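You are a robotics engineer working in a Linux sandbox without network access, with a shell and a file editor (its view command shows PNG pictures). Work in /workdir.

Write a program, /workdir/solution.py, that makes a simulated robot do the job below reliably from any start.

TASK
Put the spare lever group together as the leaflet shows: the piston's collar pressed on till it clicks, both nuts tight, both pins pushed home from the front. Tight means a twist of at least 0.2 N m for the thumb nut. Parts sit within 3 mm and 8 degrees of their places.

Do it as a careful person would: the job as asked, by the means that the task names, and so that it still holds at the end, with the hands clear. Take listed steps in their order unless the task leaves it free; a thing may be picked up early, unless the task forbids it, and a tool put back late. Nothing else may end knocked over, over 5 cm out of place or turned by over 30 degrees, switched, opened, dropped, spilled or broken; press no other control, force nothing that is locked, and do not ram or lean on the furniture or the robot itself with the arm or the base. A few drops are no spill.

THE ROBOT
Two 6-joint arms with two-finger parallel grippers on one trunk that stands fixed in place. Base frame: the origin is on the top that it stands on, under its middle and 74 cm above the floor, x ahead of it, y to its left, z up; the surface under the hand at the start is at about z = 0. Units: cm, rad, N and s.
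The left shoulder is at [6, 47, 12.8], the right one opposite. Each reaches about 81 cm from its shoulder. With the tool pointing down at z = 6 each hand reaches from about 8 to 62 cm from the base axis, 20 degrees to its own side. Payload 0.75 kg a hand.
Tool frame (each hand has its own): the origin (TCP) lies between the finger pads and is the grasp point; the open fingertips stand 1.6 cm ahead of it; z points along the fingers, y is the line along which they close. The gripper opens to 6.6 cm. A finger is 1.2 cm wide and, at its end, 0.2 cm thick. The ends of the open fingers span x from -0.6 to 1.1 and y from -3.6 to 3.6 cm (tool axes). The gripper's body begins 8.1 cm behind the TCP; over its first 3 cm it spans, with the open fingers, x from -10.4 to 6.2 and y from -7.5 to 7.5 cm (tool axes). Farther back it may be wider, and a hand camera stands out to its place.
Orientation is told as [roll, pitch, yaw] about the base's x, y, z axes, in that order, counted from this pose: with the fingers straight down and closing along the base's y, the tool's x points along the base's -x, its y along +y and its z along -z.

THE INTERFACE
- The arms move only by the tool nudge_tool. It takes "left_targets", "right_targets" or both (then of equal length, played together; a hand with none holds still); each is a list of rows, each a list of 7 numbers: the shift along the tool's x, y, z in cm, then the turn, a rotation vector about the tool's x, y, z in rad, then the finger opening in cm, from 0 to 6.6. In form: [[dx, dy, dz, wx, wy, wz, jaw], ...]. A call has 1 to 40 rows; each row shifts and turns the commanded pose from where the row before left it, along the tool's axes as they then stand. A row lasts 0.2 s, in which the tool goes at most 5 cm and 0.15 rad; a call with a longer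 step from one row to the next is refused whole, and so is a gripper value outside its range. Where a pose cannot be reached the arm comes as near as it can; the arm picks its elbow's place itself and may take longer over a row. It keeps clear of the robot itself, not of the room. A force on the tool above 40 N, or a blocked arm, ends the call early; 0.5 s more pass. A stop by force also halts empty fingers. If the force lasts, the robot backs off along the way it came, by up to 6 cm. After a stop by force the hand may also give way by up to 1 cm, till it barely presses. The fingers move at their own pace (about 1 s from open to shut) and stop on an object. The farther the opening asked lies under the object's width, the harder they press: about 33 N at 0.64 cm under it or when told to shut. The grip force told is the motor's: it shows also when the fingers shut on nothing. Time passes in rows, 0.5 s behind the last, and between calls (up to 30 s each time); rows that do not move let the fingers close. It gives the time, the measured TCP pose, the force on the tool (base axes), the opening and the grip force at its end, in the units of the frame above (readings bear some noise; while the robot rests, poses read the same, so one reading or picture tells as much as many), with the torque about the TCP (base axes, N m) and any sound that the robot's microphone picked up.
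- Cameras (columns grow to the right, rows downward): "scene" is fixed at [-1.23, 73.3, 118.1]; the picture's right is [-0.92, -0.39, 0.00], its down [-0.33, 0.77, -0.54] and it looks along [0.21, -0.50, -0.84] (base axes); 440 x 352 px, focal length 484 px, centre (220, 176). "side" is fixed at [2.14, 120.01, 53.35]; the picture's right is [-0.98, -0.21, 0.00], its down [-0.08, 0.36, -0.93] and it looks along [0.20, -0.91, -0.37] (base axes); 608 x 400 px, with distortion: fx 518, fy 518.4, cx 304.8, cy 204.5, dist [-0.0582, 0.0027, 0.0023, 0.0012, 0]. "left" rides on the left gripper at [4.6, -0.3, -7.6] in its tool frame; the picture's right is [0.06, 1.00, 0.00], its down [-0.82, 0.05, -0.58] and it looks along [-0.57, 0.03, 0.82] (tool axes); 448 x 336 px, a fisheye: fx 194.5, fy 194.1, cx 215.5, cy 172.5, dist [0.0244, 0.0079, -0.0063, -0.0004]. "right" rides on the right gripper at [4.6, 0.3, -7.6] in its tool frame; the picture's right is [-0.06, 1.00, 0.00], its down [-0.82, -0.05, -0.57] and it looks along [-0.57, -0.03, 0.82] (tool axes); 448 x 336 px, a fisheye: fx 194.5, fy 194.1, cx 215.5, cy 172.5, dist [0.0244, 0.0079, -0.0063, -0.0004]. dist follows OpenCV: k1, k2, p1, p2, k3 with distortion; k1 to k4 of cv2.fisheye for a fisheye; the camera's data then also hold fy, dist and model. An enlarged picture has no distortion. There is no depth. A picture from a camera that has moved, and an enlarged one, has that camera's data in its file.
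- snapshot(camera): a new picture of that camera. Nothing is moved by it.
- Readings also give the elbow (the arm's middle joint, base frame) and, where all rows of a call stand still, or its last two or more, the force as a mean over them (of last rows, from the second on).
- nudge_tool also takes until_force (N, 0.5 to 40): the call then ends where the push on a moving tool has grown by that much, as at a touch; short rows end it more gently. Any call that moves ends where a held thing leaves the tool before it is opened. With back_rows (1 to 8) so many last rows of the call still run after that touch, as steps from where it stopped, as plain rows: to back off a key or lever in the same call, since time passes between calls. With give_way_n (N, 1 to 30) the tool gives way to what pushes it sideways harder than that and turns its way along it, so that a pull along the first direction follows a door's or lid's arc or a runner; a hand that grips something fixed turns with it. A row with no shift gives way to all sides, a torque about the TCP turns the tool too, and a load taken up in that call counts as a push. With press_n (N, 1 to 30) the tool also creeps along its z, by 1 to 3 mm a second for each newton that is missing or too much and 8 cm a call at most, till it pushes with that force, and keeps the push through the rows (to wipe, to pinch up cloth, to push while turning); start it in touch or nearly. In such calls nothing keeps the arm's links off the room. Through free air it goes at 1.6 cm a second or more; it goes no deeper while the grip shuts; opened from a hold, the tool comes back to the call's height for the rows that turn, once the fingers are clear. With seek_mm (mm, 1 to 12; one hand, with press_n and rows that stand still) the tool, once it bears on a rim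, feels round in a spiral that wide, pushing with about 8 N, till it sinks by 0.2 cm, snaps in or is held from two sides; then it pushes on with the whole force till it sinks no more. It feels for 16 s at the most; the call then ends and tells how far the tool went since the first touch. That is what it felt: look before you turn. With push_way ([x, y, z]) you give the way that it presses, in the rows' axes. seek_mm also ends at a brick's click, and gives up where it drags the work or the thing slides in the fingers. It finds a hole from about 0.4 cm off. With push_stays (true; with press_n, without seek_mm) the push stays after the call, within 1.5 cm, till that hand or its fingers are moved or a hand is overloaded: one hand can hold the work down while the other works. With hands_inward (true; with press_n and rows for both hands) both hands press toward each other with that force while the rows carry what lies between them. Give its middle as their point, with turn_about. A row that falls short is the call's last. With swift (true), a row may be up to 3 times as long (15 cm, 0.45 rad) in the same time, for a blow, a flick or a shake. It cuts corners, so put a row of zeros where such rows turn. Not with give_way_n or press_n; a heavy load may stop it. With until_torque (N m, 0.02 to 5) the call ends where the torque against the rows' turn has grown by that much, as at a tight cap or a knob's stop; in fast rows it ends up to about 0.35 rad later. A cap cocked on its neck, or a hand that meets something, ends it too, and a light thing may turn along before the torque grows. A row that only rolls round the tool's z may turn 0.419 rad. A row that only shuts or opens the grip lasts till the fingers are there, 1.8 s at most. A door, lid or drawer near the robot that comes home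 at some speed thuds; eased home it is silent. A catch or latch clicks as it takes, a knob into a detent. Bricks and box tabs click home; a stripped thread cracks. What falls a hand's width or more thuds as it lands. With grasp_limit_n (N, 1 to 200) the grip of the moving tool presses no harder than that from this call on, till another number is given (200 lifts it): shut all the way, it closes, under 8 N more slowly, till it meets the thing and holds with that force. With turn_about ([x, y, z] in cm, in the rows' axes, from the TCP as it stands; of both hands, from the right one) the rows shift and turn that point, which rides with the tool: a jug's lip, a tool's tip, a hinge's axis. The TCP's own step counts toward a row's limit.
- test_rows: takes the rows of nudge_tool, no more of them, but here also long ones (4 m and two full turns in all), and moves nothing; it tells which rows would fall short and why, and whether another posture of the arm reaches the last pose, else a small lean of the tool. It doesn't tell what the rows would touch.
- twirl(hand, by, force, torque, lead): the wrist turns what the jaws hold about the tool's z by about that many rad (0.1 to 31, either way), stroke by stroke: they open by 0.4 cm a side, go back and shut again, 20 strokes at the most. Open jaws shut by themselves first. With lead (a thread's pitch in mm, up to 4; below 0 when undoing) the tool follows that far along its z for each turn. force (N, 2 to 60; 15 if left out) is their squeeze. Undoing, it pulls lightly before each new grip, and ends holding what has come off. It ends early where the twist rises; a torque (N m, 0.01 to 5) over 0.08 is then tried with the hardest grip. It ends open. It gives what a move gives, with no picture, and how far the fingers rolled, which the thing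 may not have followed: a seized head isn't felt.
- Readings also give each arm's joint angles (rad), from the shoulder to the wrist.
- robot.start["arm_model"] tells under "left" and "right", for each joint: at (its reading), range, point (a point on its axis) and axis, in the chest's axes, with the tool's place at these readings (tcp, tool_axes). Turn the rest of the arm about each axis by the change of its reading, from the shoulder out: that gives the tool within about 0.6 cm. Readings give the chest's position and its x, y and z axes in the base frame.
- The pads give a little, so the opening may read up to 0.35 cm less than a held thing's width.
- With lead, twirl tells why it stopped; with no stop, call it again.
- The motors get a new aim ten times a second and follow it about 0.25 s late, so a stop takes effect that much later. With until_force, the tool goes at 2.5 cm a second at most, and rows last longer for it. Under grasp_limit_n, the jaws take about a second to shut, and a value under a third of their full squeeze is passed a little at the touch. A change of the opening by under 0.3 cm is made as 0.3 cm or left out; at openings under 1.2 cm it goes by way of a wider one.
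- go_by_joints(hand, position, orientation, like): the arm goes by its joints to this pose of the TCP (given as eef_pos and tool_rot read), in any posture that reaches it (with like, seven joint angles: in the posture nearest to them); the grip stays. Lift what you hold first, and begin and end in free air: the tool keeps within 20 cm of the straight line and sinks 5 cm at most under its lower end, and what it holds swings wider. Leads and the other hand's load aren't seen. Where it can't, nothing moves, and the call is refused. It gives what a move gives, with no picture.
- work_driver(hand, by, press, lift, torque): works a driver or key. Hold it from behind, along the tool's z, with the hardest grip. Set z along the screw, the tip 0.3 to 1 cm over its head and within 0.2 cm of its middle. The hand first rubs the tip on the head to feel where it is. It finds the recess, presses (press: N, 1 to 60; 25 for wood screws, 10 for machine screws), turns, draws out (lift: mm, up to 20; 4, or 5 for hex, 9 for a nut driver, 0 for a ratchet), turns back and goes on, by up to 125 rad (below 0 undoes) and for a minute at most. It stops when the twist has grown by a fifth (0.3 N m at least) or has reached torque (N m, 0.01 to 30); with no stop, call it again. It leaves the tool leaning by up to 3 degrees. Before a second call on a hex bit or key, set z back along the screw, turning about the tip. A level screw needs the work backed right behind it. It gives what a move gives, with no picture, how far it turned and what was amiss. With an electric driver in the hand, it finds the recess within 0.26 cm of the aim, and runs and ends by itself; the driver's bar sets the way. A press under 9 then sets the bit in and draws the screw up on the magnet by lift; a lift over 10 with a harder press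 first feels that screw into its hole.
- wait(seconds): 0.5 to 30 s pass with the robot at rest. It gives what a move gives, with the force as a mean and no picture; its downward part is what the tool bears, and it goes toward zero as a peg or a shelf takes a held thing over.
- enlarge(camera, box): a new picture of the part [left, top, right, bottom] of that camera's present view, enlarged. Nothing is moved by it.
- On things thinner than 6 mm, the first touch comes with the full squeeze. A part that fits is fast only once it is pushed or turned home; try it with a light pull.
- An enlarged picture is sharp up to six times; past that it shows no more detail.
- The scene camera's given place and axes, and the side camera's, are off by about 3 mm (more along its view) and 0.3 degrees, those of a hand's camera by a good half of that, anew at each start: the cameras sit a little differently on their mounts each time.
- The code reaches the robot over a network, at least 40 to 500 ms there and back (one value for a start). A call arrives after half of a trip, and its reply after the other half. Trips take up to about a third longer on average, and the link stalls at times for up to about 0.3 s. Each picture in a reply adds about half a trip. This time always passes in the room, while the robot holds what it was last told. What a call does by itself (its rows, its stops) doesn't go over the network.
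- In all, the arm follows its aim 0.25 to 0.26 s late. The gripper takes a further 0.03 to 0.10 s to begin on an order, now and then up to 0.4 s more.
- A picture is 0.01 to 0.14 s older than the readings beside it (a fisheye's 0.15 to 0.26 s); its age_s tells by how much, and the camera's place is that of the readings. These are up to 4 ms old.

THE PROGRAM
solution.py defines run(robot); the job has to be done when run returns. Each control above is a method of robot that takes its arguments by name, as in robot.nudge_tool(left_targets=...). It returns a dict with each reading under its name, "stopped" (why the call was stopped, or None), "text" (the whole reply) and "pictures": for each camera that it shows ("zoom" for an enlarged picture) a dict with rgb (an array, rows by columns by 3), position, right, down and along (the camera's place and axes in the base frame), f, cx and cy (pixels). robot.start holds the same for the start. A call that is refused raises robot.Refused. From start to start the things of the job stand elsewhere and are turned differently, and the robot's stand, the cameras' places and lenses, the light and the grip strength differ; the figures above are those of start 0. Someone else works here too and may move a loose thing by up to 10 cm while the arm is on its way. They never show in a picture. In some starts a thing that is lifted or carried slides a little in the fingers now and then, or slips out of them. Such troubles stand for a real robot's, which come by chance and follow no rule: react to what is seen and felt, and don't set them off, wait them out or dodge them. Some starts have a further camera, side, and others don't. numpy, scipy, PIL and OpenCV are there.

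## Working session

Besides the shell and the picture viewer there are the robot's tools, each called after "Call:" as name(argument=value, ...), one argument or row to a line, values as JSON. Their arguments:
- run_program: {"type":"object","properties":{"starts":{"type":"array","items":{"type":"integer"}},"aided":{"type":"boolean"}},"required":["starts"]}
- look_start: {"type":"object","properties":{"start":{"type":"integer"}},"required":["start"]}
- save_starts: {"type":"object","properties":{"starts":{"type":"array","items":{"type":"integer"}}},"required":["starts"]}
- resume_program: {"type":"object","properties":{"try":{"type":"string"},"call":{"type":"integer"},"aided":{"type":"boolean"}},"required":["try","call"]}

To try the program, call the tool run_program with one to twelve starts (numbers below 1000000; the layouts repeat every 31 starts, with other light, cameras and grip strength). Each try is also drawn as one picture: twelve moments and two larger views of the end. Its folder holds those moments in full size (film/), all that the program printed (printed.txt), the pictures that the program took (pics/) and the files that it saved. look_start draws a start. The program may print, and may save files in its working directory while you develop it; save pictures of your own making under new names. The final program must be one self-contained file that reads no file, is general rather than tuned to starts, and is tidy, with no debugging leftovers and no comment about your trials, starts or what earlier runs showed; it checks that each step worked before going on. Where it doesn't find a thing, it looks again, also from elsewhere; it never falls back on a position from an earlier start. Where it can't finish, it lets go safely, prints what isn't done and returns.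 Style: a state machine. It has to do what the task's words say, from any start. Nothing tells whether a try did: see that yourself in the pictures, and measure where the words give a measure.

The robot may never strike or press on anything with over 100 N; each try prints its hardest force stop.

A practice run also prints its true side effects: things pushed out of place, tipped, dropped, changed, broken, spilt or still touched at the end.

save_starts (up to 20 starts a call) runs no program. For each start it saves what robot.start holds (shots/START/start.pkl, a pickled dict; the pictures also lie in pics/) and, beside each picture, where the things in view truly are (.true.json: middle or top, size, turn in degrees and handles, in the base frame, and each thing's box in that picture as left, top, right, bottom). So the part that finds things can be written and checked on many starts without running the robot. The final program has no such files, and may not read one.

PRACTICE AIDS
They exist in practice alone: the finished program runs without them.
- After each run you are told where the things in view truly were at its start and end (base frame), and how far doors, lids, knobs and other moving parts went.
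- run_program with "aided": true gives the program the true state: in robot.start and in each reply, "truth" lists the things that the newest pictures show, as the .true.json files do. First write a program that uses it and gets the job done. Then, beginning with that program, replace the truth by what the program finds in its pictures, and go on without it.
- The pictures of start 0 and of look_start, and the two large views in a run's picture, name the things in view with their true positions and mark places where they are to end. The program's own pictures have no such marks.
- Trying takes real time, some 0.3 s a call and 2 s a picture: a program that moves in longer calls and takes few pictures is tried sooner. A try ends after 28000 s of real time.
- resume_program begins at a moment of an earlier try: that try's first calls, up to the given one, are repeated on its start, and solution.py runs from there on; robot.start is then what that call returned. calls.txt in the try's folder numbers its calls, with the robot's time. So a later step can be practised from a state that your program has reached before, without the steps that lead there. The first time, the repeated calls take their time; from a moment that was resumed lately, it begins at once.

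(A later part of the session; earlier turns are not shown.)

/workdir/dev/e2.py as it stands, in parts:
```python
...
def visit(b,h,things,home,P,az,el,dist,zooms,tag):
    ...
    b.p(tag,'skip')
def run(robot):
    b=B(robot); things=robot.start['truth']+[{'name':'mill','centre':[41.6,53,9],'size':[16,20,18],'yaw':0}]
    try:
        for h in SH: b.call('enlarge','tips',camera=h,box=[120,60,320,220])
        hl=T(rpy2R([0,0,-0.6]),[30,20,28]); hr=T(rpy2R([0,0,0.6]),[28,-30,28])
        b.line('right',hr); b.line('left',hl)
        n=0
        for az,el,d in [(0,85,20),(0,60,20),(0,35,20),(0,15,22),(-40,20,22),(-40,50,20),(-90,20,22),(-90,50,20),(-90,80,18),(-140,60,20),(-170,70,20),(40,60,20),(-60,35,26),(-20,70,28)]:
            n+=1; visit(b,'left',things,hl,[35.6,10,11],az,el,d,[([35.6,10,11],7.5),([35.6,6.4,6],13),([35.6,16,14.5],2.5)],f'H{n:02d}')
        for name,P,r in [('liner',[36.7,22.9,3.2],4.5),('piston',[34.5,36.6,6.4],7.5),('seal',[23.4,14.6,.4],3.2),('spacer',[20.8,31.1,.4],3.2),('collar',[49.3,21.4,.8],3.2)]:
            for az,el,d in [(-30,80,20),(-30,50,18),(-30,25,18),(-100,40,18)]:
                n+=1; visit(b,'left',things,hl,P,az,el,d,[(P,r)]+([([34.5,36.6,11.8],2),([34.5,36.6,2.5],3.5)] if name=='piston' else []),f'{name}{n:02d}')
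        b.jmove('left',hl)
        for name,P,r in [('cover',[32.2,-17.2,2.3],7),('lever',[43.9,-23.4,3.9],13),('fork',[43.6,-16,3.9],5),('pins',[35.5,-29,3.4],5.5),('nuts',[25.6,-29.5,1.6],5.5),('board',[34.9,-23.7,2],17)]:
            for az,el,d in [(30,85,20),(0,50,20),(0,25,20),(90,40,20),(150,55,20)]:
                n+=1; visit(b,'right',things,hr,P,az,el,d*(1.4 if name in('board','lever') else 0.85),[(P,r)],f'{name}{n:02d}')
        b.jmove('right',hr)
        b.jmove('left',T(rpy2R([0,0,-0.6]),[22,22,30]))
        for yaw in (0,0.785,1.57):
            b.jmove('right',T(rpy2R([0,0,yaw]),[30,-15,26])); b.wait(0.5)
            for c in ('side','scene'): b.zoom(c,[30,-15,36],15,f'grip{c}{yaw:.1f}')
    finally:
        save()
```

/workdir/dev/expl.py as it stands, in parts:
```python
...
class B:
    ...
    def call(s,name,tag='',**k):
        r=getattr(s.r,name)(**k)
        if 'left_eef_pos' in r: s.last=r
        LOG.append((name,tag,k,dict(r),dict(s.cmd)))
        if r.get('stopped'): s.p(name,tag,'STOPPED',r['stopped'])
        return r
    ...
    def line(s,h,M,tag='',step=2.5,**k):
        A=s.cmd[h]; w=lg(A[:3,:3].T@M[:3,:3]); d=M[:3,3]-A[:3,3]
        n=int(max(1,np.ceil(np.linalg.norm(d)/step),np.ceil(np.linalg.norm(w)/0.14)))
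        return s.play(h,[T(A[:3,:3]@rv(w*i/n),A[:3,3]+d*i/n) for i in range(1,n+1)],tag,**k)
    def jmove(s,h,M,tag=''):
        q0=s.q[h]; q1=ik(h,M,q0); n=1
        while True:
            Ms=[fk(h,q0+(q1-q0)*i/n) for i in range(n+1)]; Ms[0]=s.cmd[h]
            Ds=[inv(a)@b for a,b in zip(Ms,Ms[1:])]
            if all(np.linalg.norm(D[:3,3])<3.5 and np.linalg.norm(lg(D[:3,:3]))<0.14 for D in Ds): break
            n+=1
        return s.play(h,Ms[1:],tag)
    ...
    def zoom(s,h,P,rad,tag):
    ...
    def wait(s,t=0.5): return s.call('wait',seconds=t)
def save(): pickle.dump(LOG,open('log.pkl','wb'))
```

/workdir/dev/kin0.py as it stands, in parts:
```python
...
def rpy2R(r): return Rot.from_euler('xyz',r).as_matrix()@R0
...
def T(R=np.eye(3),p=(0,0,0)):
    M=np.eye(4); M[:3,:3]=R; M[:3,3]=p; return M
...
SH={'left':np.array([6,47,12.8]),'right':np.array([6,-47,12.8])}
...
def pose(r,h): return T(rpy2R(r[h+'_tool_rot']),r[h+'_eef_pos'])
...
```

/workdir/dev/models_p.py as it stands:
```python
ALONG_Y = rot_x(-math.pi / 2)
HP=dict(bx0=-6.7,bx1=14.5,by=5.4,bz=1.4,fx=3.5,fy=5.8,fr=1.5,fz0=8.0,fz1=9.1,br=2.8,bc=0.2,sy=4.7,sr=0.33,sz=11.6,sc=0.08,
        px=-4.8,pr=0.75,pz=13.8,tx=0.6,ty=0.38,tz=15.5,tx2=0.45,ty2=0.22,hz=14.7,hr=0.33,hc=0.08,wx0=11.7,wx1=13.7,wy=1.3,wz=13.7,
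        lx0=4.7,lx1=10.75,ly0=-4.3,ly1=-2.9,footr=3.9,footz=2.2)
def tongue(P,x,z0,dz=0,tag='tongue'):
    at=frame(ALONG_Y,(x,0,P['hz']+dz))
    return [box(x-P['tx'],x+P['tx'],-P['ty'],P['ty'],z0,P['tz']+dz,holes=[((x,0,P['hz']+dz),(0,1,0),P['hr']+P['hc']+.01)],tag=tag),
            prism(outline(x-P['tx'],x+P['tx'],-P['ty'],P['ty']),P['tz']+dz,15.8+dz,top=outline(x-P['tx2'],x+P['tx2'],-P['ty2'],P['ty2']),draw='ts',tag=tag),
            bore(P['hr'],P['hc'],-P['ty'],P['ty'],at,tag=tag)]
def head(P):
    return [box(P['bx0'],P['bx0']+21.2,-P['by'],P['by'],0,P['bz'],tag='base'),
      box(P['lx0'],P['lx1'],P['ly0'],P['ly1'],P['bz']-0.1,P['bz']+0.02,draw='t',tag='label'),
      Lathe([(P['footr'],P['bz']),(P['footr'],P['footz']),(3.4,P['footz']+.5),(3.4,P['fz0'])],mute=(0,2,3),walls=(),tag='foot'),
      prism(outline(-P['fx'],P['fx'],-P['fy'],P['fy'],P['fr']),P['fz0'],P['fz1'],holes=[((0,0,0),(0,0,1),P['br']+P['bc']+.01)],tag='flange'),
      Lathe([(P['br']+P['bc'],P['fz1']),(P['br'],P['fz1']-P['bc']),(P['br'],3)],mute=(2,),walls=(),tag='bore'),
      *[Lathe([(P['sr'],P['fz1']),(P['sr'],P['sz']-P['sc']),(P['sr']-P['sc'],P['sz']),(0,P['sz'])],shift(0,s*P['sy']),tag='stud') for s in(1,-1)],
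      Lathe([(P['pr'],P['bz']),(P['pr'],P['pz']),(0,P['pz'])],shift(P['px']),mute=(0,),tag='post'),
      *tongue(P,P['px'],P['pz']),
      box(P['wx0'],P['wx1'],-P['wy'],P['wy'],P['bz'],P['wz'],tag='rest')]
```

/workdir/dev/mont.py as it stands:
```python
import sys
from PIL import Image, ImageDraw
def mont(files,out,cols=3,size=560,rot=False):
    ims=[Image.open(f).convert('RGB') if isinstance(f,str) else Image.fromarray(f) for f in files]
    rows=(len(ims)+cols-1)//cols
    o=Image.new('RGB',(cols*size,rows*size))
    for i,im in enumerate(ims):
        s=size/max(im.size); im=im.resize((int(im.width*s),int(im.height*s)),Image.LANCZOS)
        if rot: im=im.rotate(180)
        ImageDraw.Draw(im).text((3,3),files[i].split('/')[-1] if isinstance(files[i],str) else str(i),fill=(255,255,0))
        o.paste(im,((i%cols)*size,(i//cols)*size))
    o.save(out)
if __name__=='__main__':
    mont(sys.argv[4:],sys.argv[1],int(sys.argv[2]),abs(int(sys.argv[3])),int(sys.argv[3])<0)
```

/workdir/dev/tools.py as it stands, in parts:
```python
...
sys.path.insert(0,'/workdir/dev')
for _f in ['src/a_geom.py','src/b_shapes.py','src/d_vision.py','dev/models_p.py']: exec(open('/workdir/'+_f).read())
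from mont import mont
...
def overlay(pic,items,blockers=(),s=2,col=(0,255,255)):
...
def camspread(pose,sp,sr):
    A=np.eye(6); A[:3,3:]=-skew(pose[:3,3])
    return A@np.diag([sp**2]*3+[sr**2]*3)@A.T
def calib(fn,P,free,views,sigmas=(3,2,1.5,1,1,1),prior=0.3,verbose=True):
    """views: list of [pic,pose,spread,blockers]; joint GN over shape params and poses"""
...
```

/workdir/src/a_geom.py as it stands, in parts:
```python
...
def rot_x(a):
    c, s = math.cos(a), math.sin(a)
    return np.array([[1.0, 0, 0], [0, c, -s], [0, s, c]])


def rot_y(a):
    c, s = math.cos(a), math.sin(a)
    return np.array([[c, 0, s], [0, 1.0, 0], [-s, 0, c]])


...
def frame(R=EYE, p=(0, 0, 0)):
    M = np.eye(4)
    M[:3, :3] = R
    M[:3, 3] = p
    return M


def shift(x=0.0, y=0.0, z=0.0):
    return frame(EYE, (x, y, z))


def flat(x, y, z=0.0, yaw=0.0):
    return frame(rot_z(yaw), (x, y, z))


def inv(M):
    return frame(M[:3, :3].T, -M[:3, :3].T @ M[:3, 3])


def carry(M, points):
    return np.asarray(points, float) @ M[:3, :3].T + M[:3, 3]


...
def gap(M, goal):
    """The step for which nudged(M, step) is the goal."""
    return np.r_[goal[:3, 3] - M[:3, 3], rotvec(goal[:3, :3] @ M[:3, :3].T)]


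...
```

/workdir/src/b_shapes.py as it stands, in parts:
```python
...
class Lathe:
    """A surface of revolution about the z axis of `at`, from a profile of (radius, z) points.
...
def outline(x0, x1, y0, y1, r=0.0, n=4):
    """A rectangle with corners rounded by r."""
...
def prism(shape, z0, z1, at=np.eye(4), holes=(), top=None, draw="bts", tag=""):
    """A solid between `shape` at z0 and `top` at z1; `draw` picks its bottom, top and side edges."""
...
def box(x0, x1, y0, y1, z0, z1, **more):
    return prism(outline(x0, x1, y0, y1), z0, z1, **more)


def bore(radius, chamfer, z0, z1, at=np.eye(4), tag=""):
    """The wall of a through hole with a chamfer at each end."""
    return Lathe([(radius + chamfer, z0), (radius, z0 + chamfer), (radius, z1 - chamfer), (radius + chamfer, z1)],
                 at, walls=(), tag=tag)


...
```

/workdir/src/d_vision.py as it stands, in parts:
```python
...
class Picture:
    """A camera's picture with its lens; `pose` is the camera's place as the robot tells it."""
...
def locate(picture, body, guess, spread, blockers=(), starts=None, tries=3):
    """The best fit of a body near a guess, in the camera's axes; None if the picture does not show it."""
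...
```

View /tmp/m.png

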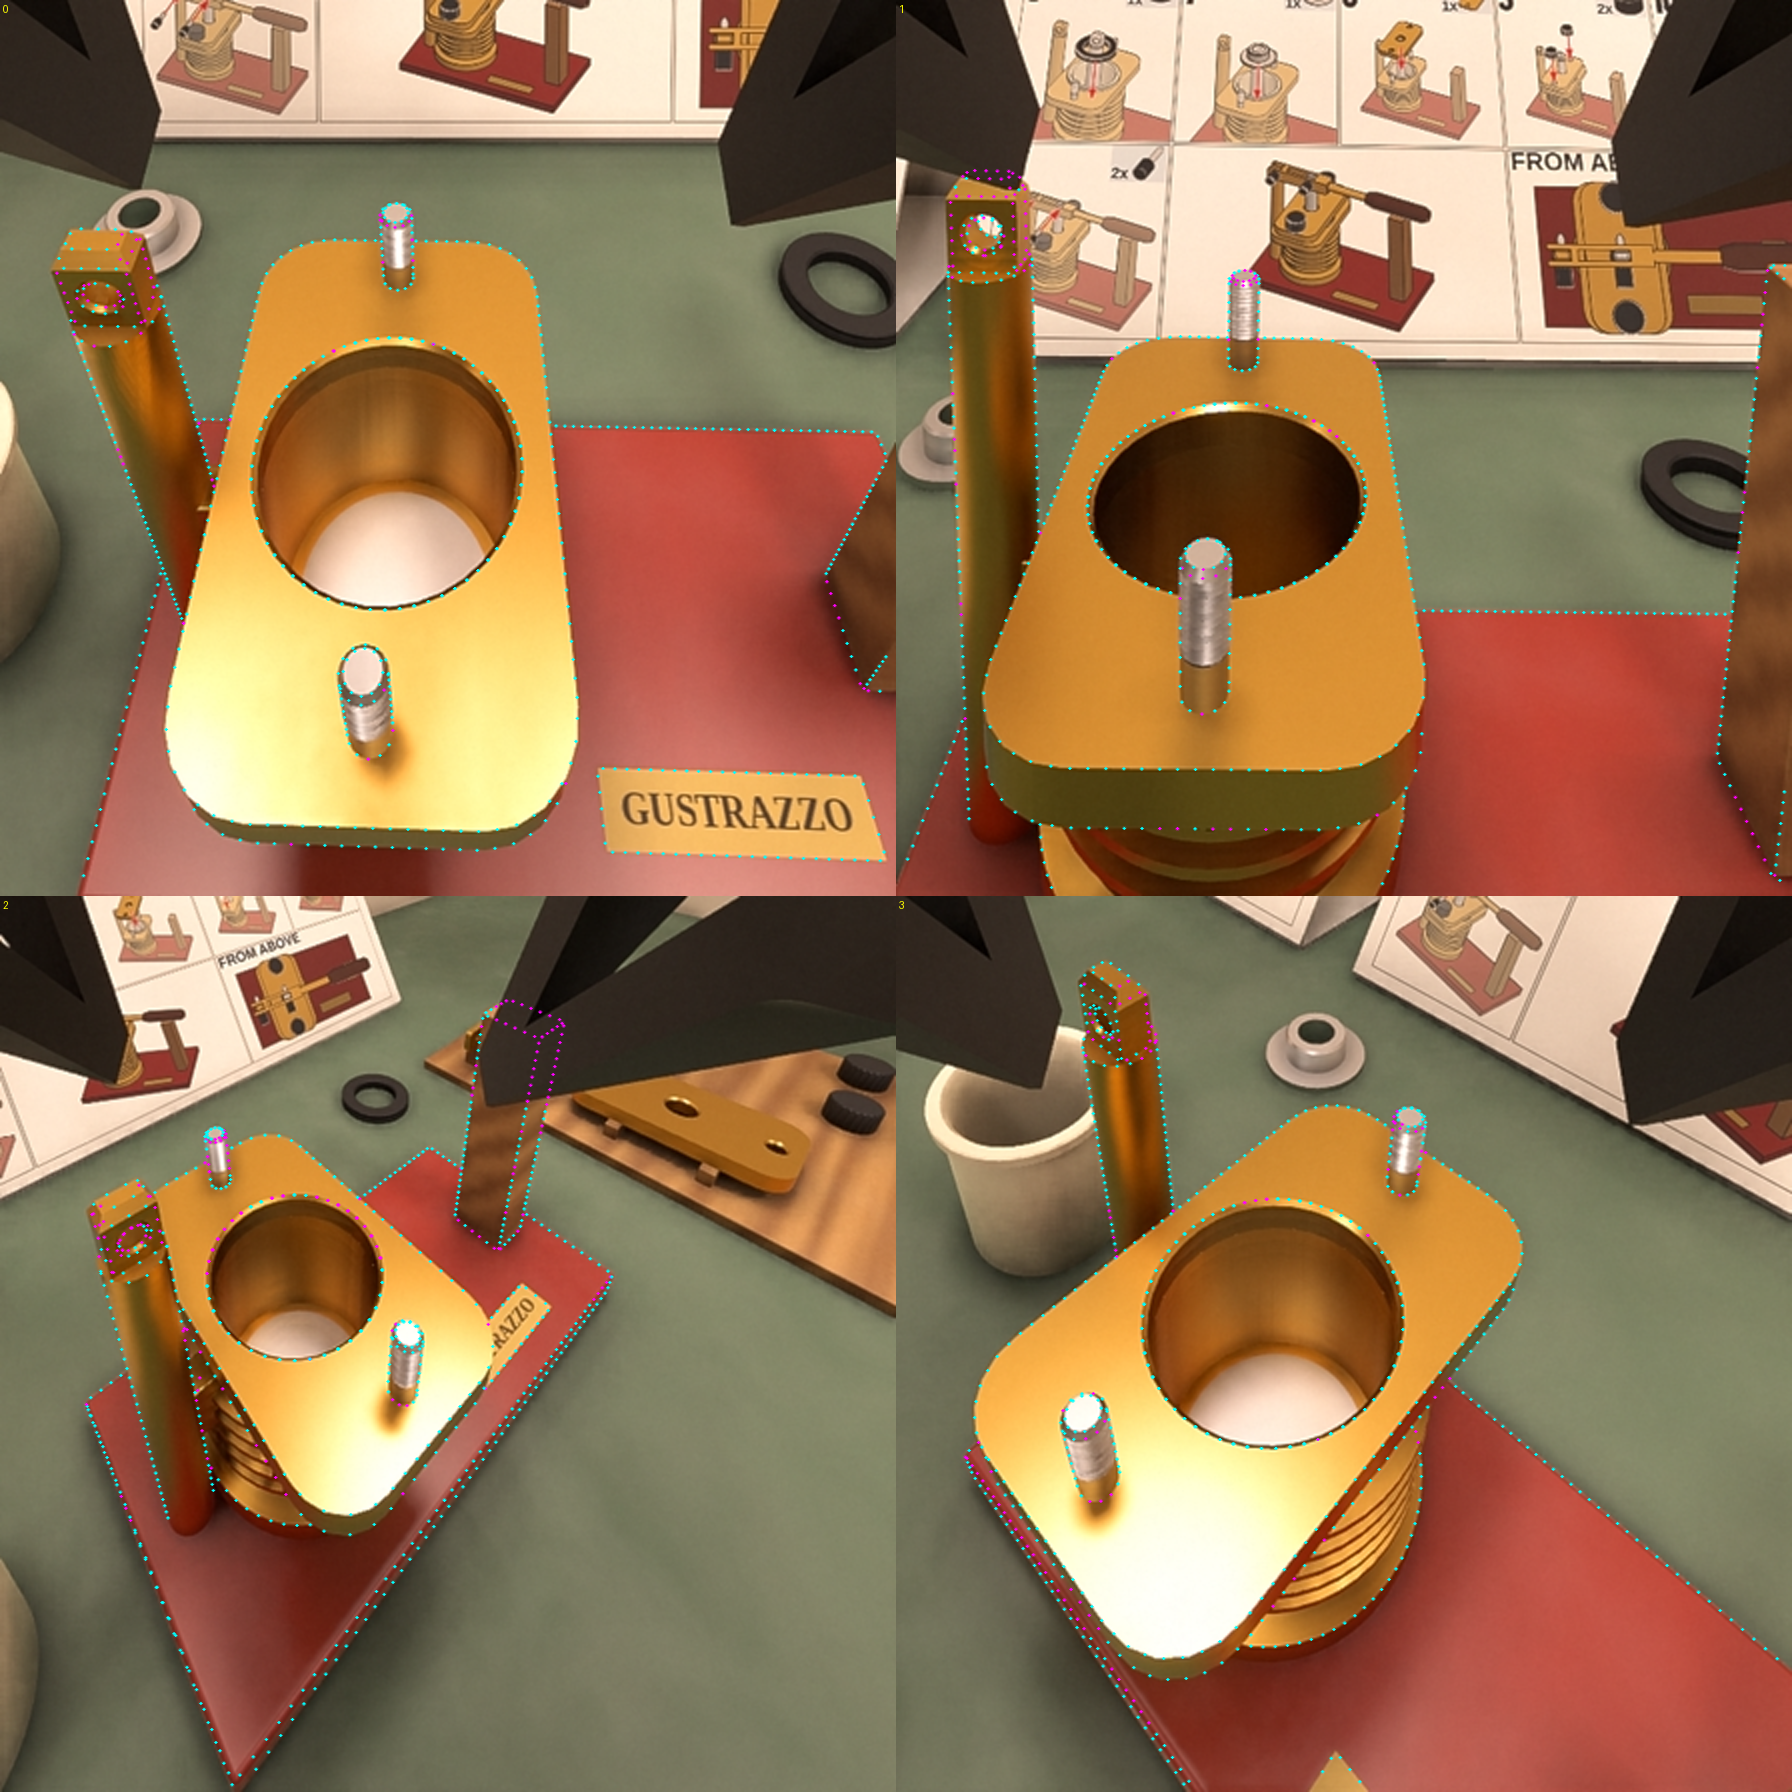

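```bash
cd /workdir/dev; python3 - <<'EOF'
s=open('models_p.py').read()
s=s.replace(s[s.index('HP=dict'):s.index('def tongue')],'''HP=dict(bx0=-6.55,blen=21.2,by=5.35,bz=1.2,fx=3.5,fy=5.8,fr=1.6,fz0=8.1,fz1=9.1,br=2.75,bc=0.1,sy=4.6,sr=0.38,sz=11.5,sc=0.08,
        px=-4.8,pr=0.8,pz=13.9,tx=0.6,ty=0.45,tz=15.5,tx2=0.6,ty2=0.25,hz=14.8,hr=0.33,hc=0.08,wx0=11.55,wx1=13.55,wy=1.28,wz=13.6,
        lx0=4.8,lx1=10.85,ly0=-4.3,ly1=-2.9,footr=3.9,footz=2.2)
''').replace("P['bx0']+21.2","P['bx0']+P['blen']")
s+='''
CP=dict(x=2.9,y=5.8,r=1.6,h=1.0,cr=0.85,cc=0.1,sy=4.6,sr=0.48,sc=0.1)
def cover(P):
    holes=[(0,P['cr'],P['cc']),(P['sy'],P['sr'],P['sc']),(-P['sy'],P['sr'],P['sc'])]
    return [prism(outline(-P['x'],P['x'],-P['y'],P['y'],P['r']),0,P['h'],holes=[((0,y,0),(0,0,1),r+c+.01) for y,r,c in holes]),
            *[bore(r,c,0,P['h'],shift(0,y)) for y,r,c in holes]]
LP=dict(x0=-6.0,x1=2.6,yi=0.5,yo=0.9,z=0.8,r=0.3,h1=-4.8,hr=0.33,hc=0.08,wx0=-4.0,wx1=-3.5,wz=0.8,bx=0.8,rr=0.5,gx0=8.4,gx1=16.8,gr=1.1,ga=0.8,gb=0.8,gra=0.7,grb=0.8)
def lever(P):
    out=[]
    for y0,y1 in((P['yi'],P['yo']),(-P['yo'],-P['yi'])):
        hs=[((x,0,0),(0,0,1),P['hr']+P['hc']+.01) for x in(0,P['h1'])]
        out.append(prism(outline(P['x0'],P['x1'],-P['z'],P['z'],P['r'],2),y0,y1,frame(ALONG_Y),holes=hs,tag='cheek'))
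        out+=[bore(P['hr'],P['hc'],y0,y1,frame(ALONG_Y,(x,0,0)),tag='hole') for x in(0,P['h1'])]
    out+=[box(P['wx0'],P['wx1'],-P['yi'],P['yi'],-P['wz'],P['wz'],tag='web'),box(P['bx'],P['x1'],-P['yi'],P['yi'],-P['z'],P['z'],tag='web')]
    ax=frame(rot_y(math.pi/2))
    out+=[Lathe([(P['rr'],P['x1']),(P['rr'],P['gx0'])],ax,tag='rod'),
          Lathe([(0,P['gx0']),(P['gra'],P['gx0']),(P['gr'],P['gx0']+P['ga']),(P['gr'],P['gx1']-P['gb']),(P['grb'],P['gx1']),(0,P['gx1'])],ax,mute=(2,3),tag='grip')]
    return out
BP=dict(x=11.5,y=13.0,h=0.8,kx0=1.0,kx1=10.0,ky0=0.0,ky1=2.4,kz=4.8,ax0=-9.5,ax1=-3.5,ay0=7.5,ay1=10.5,az=3.1,gx0=7.5,gx1=9.5,gy0=7.5,gy1=10.5,gz=2.8,
        rx0=-9.7,rx1=-3.3,ry=-2.5,rd=2.3,rw=0.3,p1=2.9,p2=7.9,pz=3.4,pr=0.7,py0=-1.8,py1=-0.1,pc=0.1)
def board(P):
    return [box(-P['x'],P['x'],-P['y'],P['y'],0,P['h'],tag='plate'),box(P['kx0'],P['kx1'],P['ky0'],P['ky1'],P['h'],P['kz'],tag='block'),
        box(P['ax0'],P['ax1'],P['ay0'],P['ay1'],P['h'],P['az'],tag='rest'),box(P['gx0'],P['gx1'],P['gy0'],P['gy1'],P['h'],P['gz'],tag='rest'),
        *[box(P['rx0'],P['rx1'],P['ry']+s*P['rd']-P['rw'],P['ry']+s*P['rd']+P['rw'],P['h'],1.8,tag='rail') for s in(1,-1)]]
def pinheads(P):
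    return [Lathe([(0,P['py0']),(P['pr']-P['pc'],P['py0']),(P['pr'],P['py0']+P['pc']),(P['pr'],P['py1']),(0,P['py1'])],frame(ALONG_Y,(P[k],0,P['pz'])),mute=(2,)) for k in('p1','p2')]
SP=dict(ri=1.45,ro=2.4,c=0.1,h=0.8)
def ring(P): return [Lathe([(P['ri'],P['c']),(P['ri'],P['h']-P['c']),(P['ri']+P['c'],P['h']),(P['ro']-P['c'],P['h']),(P['ro'],P['h']-P['c']),(P['ro'],P['c']),(P['ro']-P['c'],0),(P['ri']+P['c'],0),(P['ri'],P['c'])],walls=(4,),mute=(6,7,8))]
NP=dict(r=1.3,h=1.6,c=0.08)
def nut(P): return [Lathe([(0,0),(P['r'],0),(P['r'],P['h']-P['c']),(P['r']-P['c'],P['h']),(0,P['h'])])]
'''
open('models_p.py','w').write(s)
EOF
cat > c2.py <<'EOF'
from tools import *
L=pickle.load(open('/workdir/runs/005_start16/log.pkl','rb'))
pics={t:Picture(r['pictures']['zoom']) for n,t,k,r,c in L if n=='enlarge'}
_,poses=pickle.load(open('/tmp/head.pkl','rb'))
V={t:[pics[t],M,camspread(M,0.6,0.05),()] for t,M in poses.items()}
P=calib(head,HP,[k for k in HP if k not in('tx2','ty2','hr','hc','tx','ty','tz','hz','sc','fy','bz')],list(V.values()),(2,1.5,1,1))
W={}
for t in pics:
    if t[0]=='H' and t[-1]=='2': M=V[t[:-1]+'0'][1]; W[t]=[pics[t],M,np.diag([.01]*3+[1e-3]*3)**2,()]
P=calib(head,P,['tx2','ty2','hr','hc','tx','ty','tz','hz','px','pr','pz'],list(W.values()),(6,4,3,2,1.5,1.5))
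pickle.dump((P,{t:v[1] for t,v in V.items()}),open('/tmp/head2.pkl','wb'))
ims=[overlay(W[t][0],[(head(P),W[t][1])]) for t in ['H02_2','H03_2','H13_2','H14_2']]
B=flat(34.9,-23.7,0,math.radians(-88))
for n in ['board60_0','board61_0','board63_0','pins50_0']:
    p=pics[n]; g=inv(p.pose)@B; body=board(BP)+pinheads(BP); f=locate(p,body,g,camspread(g,0.6,0.05))
    print(f.score); ims.append(overlay(p,[(body,f.pose),(cover(CP),f.pose@inv(B)@flat(32.2,-17.2,1.8,math.radians(-88))),(lever(LP),f.pose@inv(B)@flat(43.9,-23.4,3.9,math.radians(-88))@shift(-5.4))]))
mont(ims[:4],'/tmp/m.png',4,448,True); mont(ims[4:],'/tmp/m2.png',2,800,True)
EOF
python3 c2.py
```

```text
score [0.73 0.78 0.76 0.8  0.67 0.75 0.69 0.7  0.71 0.75 0.77 0.8  0.63 0.7  0.71 0.77 0.74 0.76 0.71 0.75 0.72 0.75]
bx0=-6.556±0.005, blen=21.134±0.011, by=5.350±0.002, fx=3.507±0.002, fr=1.580±0.008, fz0=8.128±0.008, fz1=9.122±0.005, br=2.744±0.002, bc=0.108±0.002, sy=4.596±0.003, sr=0.380±0.002, sz=11.517±0.007, px=-4.795±0.003, pr=0.791±0.001, pz=13.966±0.008, wx0=11.549±0.006, wx1=13.507±0.010, wy=1.272±0.003, wz=13.572±0.011, lx0=4.801±0.015, lx1=10.861±0.013, ly0=-4.313±0.004, ly1=-2.903±0.005, footr=3.896±0.006, footz=2.242±0.023
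score [0.8  0.83 0.65 0.79 0.84 0.93 0.78 0.8  0.71 0.76 0.83]
tx2=0.499±0.002, ty2=0.223±0.002, hr=0.343±0.002, hc=0.082±0.002, tx=0.680±0.001, ty=0.399±0.001, tz=15.483±0.003, hz=14.798±0.003, px=-4.799±0.002, pr=0.795±0.001, pz=13.992±0.003
0.45175587105591086
0.49917396421430704
0.4820479075458201
0.4317191235469945
```

View /tmp/m.png

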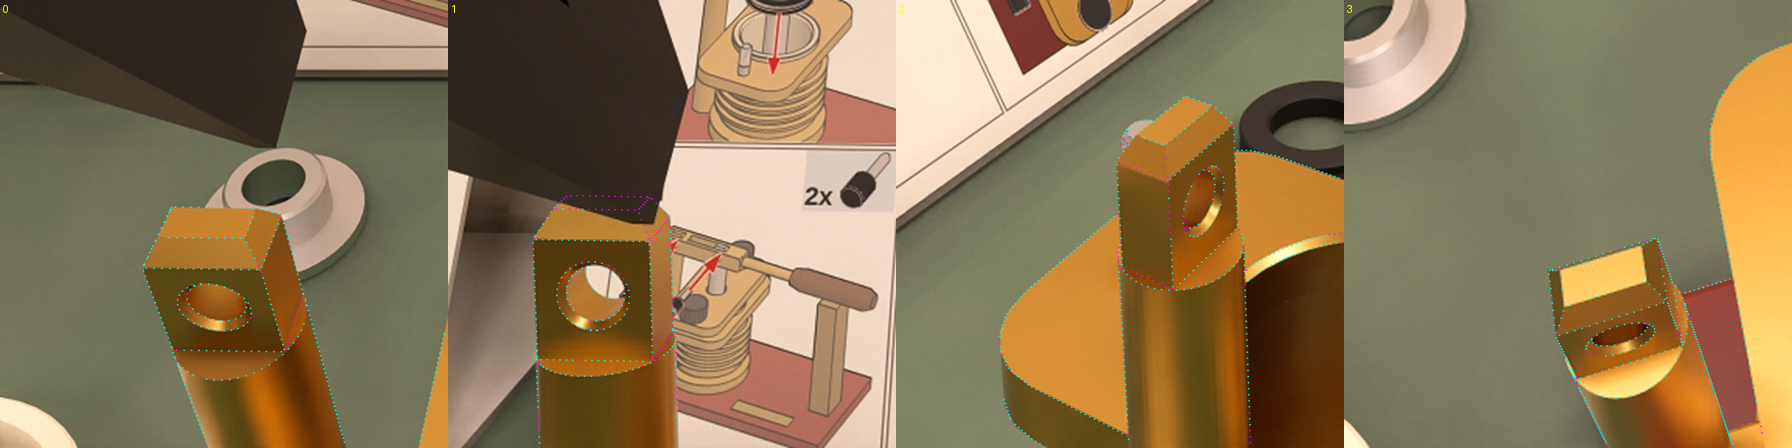

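View /tmp/m2.png

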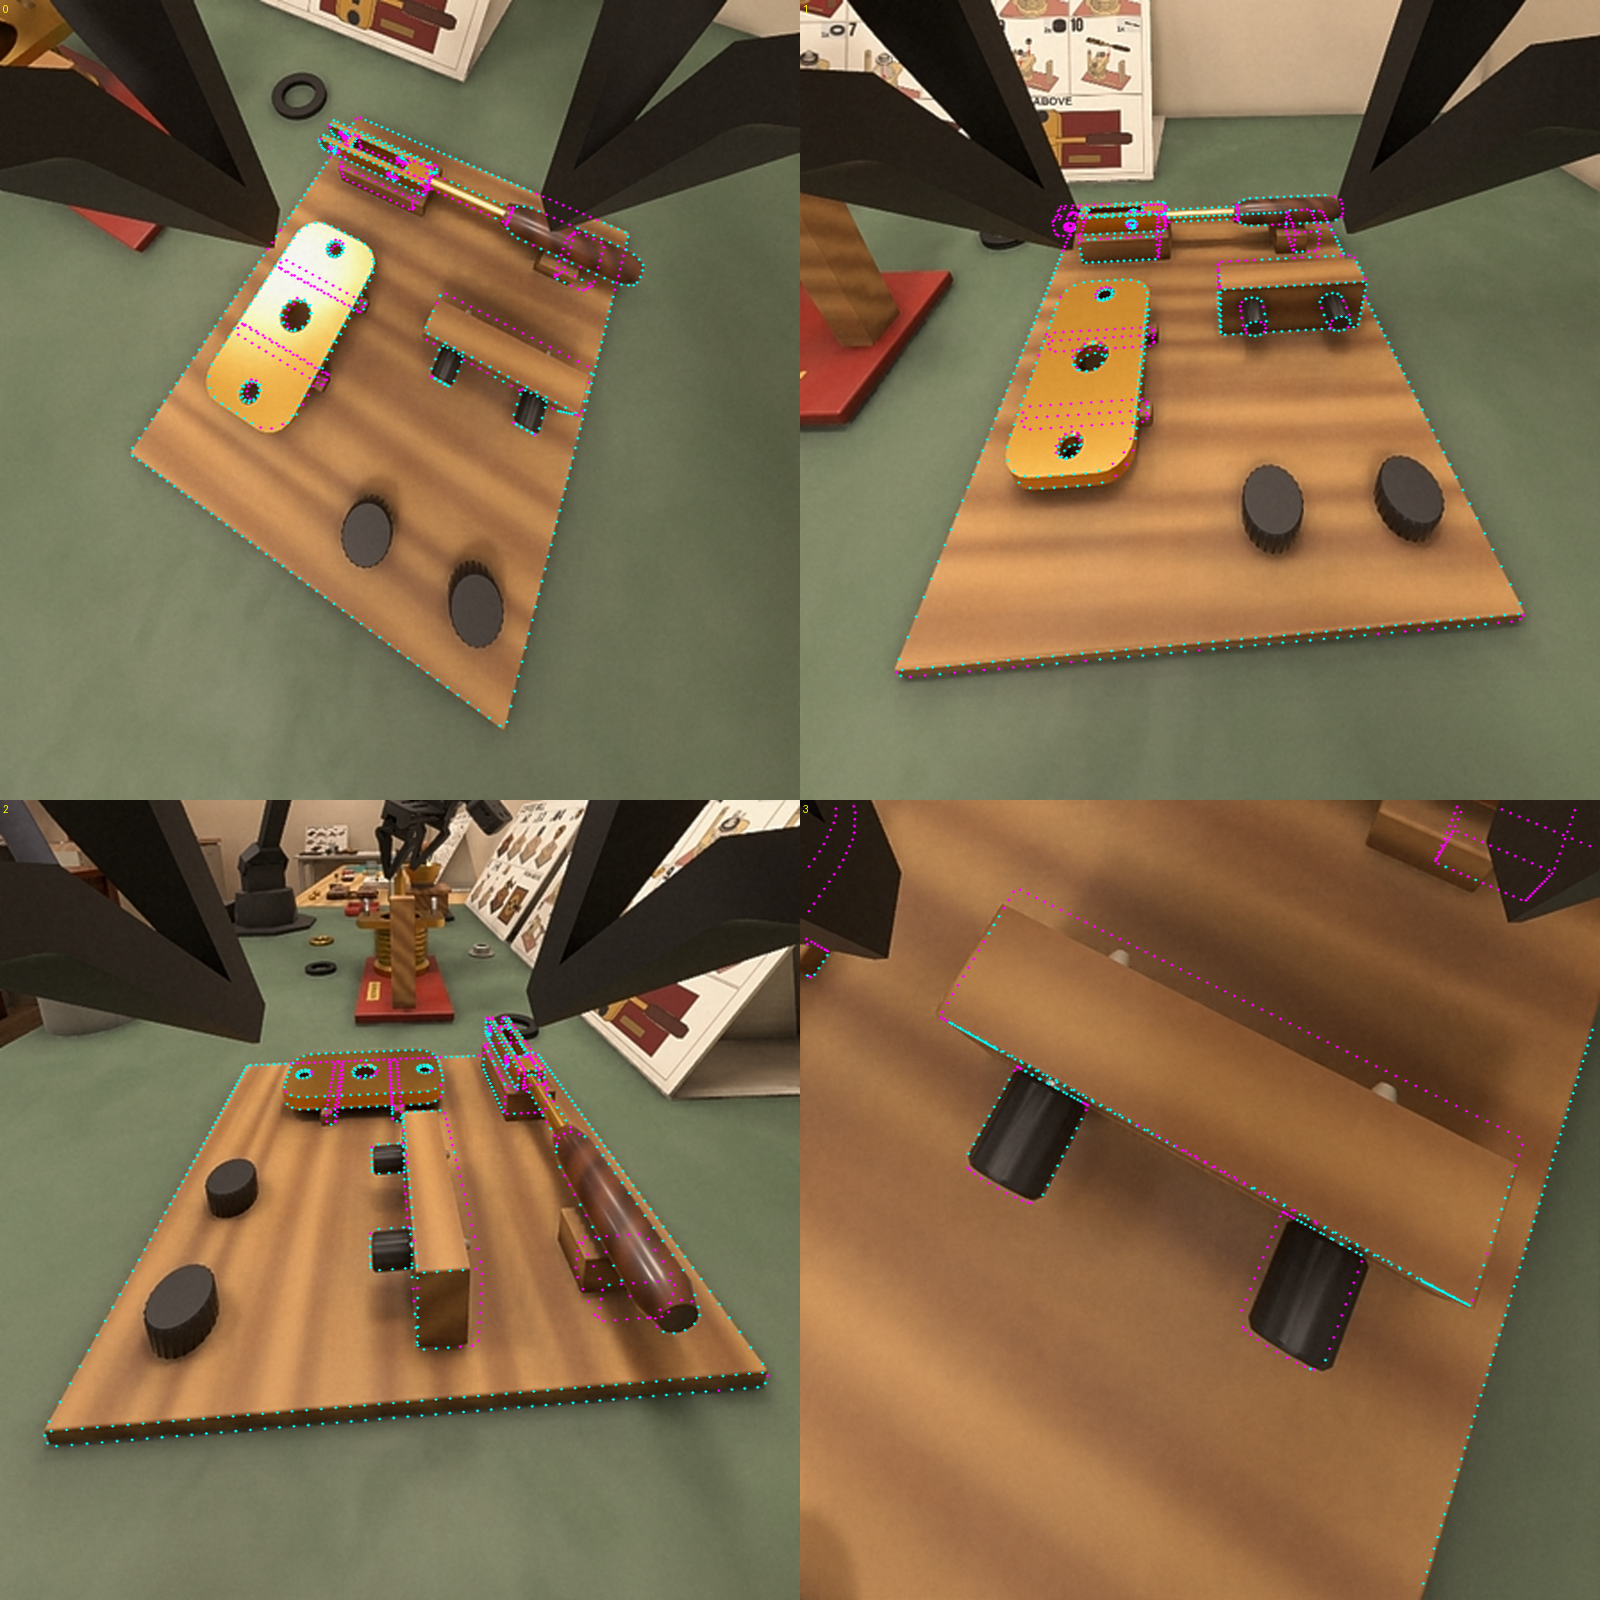

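```bash
cd /workdir/dev; cat >> tools.py <<'EOF'
import copy
def placed(body,M):
    out=[]
    for s in body:
        s=copy.copy(s)
        if isinstance(s,Lathe): s.at=M@s.at
        else:
            s.corners=carry(M,s.corners); s.lines=[carry(M,l) for l in s.lines]; s.holes=[(carry(M,c),M[:3,:3]@a,r) for c,a,r in s.holes]
            n=s.planes[:,:3]@M[:3,:3].T; s.planes=np.c_[n,s.planes[:,3]-n@M[:3,3]]
        out.append(s)
    return out
def loadlog(run):
    d=glob.glob(f'/workdir/runs/{run}*')[0]; L=pickle.load(open(d+'/log.pkl','rb'))
    return L,{t:Picture(r['pictures']['zoom']) for n,t,k,r,c in L if n=='enlarge'}
EOF
cat > c3.py <<'EOF'
from tools import *
L,pics=loadlog('005')
B=flat(34.9,-23.7,0,math.radians(-88))
BP.update(ky1=2.0,gx0=6.5,gx1=8.5,ax1=-3.2,ax0=-9.7,rx1=-3.1,rx0=-9.9,py0=-1.6,py1=0.0)
P0={**{'B'+k:v for k,v in BP.items()},**{'C'+k:v for k,v in CP.items()},**{'L'+k:v for k,v in LP.items()},'cx':-6.55,'cy':-2.5,'ca':0,'lx':-5.4,'ly':9.0,'lz':3.9,'la':0,'lp':0,'lr':0}
sub=lambda P,c:{k[1:]:v for k,v in P.items() if k[0]==c}
def allb(P): return board(sub(P,'B'))+pinheads(sub(P,'B'))+placed(cover(sub(P,'C')),flat(P['cx'],P['cy'],1.8,P['ca']))+placed(lever(sub(P,'L')),flat(P['lx'],P['ly'],P['lz'],P['la'])@frame(rot_y(P['lp'])@rot_x(P['lr'])))
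body=allb(P0); V={}
for t,p in pics.items():
    if t[:4] in('boar','cove','leve','fork','pins'):
        g=inv(p.pose)@B; f=locate(p,body,g,camspread(g,0.6,0.04)); print(t,round(f.score,2),gap(p.pose,B@inv(f.pose))*[1,1,1,57.3,57.3,57.3])
        V[t]=[p,f.pose,camspread(g,0.6,0.05),()]
free=[k for k in P0 if k not in('Bx','Cy','Cx','Bh','Lz','Lr')]
P=calib(allb,P0,free,list(V.values()),(5,4,3,2,1.5,1))
pickle.dump((P,{t:v[1] for t,v in V.items()}),open('/tmp/board.pkl','wb'))
mont([overlay(V[t][0],[(allb(P),V[t][1])]) for t in ['fork46_0','fork45_0','lever43_0','pins51_0']],'/tmp/m.png',2,800,True)
EOF
time python3 c3.py
cd /workdir; python3 - <<'EOF'
s=open('dev/e2.py').read()
s=s[:s.index('def run(')]+'''
def run(robot):
    b=B(robot); things=robot.start['truth']+[{'name':'mill','centre':[41.6,53,9],'size':[16,20,18],'yaw':0}]
    W={t['name']:t['centre'] for t in things}
    try:
        hl=T(rpy2R([0,0,-0.6]),[30,20,28]); hr=T(rpy2R([0,0,0.6]),[28,-30,28])
        b.line('right',hr); b.line('left',hl)
        for j in (6.6,5,3.5,2,0.8,0):
            b.jaw={'left':j,'right':j}
            b.call('nudge_tool',left_targets=[[0,0,0,0,0,0,j]]*3,right_targets=[[0,0,0,0,0,0,j]]*3); b.wait(0.6)
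            for h in SH: b.call('enlarge',f'tips{h}{j}',camera=h,box=[115,70,315,270])
        b.jaw={'left':6.6,'right':6.6}
        n=0
        x,y,_=W['piston']
        for name,P,r in [('liner',W['cylinder liner'],4.8),('piston',W['piston'],7.5),('collar',W['piston collar'],3.4)]:
            for az,el,d in [(-30,80,26),(-30,55,24),(-30,30,24),(-100,45,24),(-70,25,28),(10,40,24)]:
                n+=1; visit(b,'left',things,hl,P,az,el,d,[(P,r)]+([([x,y,11.8],3),([x,y,2.5],4.5)] if name=='piston' else []),f'{name}{n:02d}')
        b.jmove('left',hl)
        for c in ('side','scene'):
            for k in ('cylinder liner','piston','piston collar'): b.zoom(c,W[k],7,c+k.replace(' ',''))
        b.jmove('left',T(rpy2R([0,0,-0.6]),[22,22,30]))
        for yaw in (0,0.785,1.57,2.3):
            b.jmove('right',T(rpy2R([0,0,yaw]),[30,-15,26])); b.wait(0.5)
            b.zoom('side',[30,-15,32],10,f'grip{yaw:.1f}')
    finally:
        save()
'''
open('dev/e3.py','w').write(s)
EOF
cat dev/kin0.py dev/expl.py dev/e3.py > solution.py
```

```text
cover35_0 0.6 [-0.558 -0.277  0.033  0.637 -1.639  1.521]
cover36_0 0.57 [-0.082 -0.431  0.024 -0.457  0.25   1.852]
cover38_0 0.66 [ 0.141 -0.251 -0.083  0.62  -0.597  1.867]
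cover39_0 0.68 [ 0.087 -0.06   0.143  0.714  0.171  1.883]
lever40_0 0.6 [-0.48  -0.175  0.159 -0.021 -0.29   2.143]
lever41_0 0.58 [-0.172 -0.45   0.046 -1.264  0.567  1.641]
lever42_0 0.62 [-0.107 -0.577 -0.011 -1.793  0.246  0.801]
lever43_0 0.63 [ 0.205 -0.306 -0.038  0.474 -1.535  1.285]
fork45_0 0.42 [ 0.262 -0.14   0.762 -0.289  0.77   2.012]
fork46_0 0.49 [-0.96  -0.084 -0.678 -1.142 -3.906  1.113]
fork47_0 0.47 [-0.116 -0.306 -0.177 -1.433  0.     1.032]
fork48_0 0.42 [ 0.492 -0.413  0.997 -1.37  -0.2    1.342]
fork49_0 0.48 [0.457 0.191 0.018 0.726 0.176 1.988]
pins50_0 0.5 [ 0.446  0.261  0.017 -1.255  1.569  1.58 ]
pins51_0 0.48 [-0.146 -0.341  0.02  -0.656  0.128  1.695]
pins52_0 0.51 [-0.213 -0.512 -0.106 -1.389  0.385  1.326]
pins53_0 0.53 [ 0.092 -0.21  -0.033  0.52  -0.821  1.718]
pins54_0 0.6 [ 0.1   -0.07   0.065  1.     0.348  1.947]
board60_0 0.6 [ 0.127 -0.354  0.139  0.559  0.13   2.066]
board61_0 0.59 [-0.065 -0.388  0.087 -0.583  0.299  1.845]
board62_0 0.62 [-0.037 -0.451  0.023 -1.477  0.665  1.239]
board63_0 0.63 [ 0.113 -0.208 -0.008  0.493 -0.859  1.777]
board64_0 0.67 [-0.213 -0.03   0.407  0.865 -0.622  1.811]
score [0.72 0.69 0.78 0.81 0.72 0.72 0.75 0.73 0.74 0.77 0.75 0.69 0.72 0.55 0.65 0.71 0.66 0.69 0.67 0.65 0.66 0.71 0.74]
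By=12.987±0.005, Bkx0=0.978±0.006, Bkx1=10.007±0.005, Bky0=0.012±0.007, Bky1=2.030±0.007, Bkz=4.820±0.005, Bax0=-9.522±0.005, Bax1=-2.557±0.005, Bay0=7.340±0.005, Bay1=10.708±0.006, Baz=3.025±0.004, Bgx0=5.994±0.008, Bgx1=8.480±0.009, Bgy0=7.338±0.011, Bgy1=10.715±0.017, Bgz=2.749±0.014, Brx0=-9.999±0.010, Brx1=-3.051±0.006, Bry=-2.503±0.006, Brd=2.503±0.004, Brw=0.373±0.004, Bp1=2.971±0.006, Bp2=8.002±0.006, Bpz=3.367±0.006, Bpr=0.683±0.002, Bpy0=-1.672±0.008, Bpy1=0.028±0.008, Bpc=0.089±0.004, Cr=1.379±0.008, Ch=1.013±0.004, Ccr=0.921±0.004, Ccc=0.031±0.005, Csy=4.603±0.004, Csr=0.451±0.003, Csc=0.117±0.003, Lx0=-6.006±0.007, Lx1=2.593±0.005, Lyi=0.438±0.001, Lyo=0.841±0.001, Lh1=-4.806±0.006, Lhr=0.421±0.002, Lhc=0.003±0.002, Lwx0=-4.080±0.008, Lwx1=-3.516±0.007, Lwz=0.786±0.007, Lbx=0.728±0.007, Lrr=0.477±0.003, Lgx0=8.023±0.012, Lgx1=16.840±0.013, Lgr=1.062±0.004, Lga=1.172±0.069, Lgb=0.818±0.046, Lgra=0.771±0.014, Lgrb=0.681±0.014, cx=-6.539±0.005, cy=-2.488±0.005, ca=0.000±0.001, lx=-5.342±0.006, ly=9.030±0.005, lz=3.890±0.003, la=-0.000±0.000, lp=-0.000±0.000, lr=0.002±0.001
real	2m26.201s
user	2m8.769s
sys	0m1.002s
```

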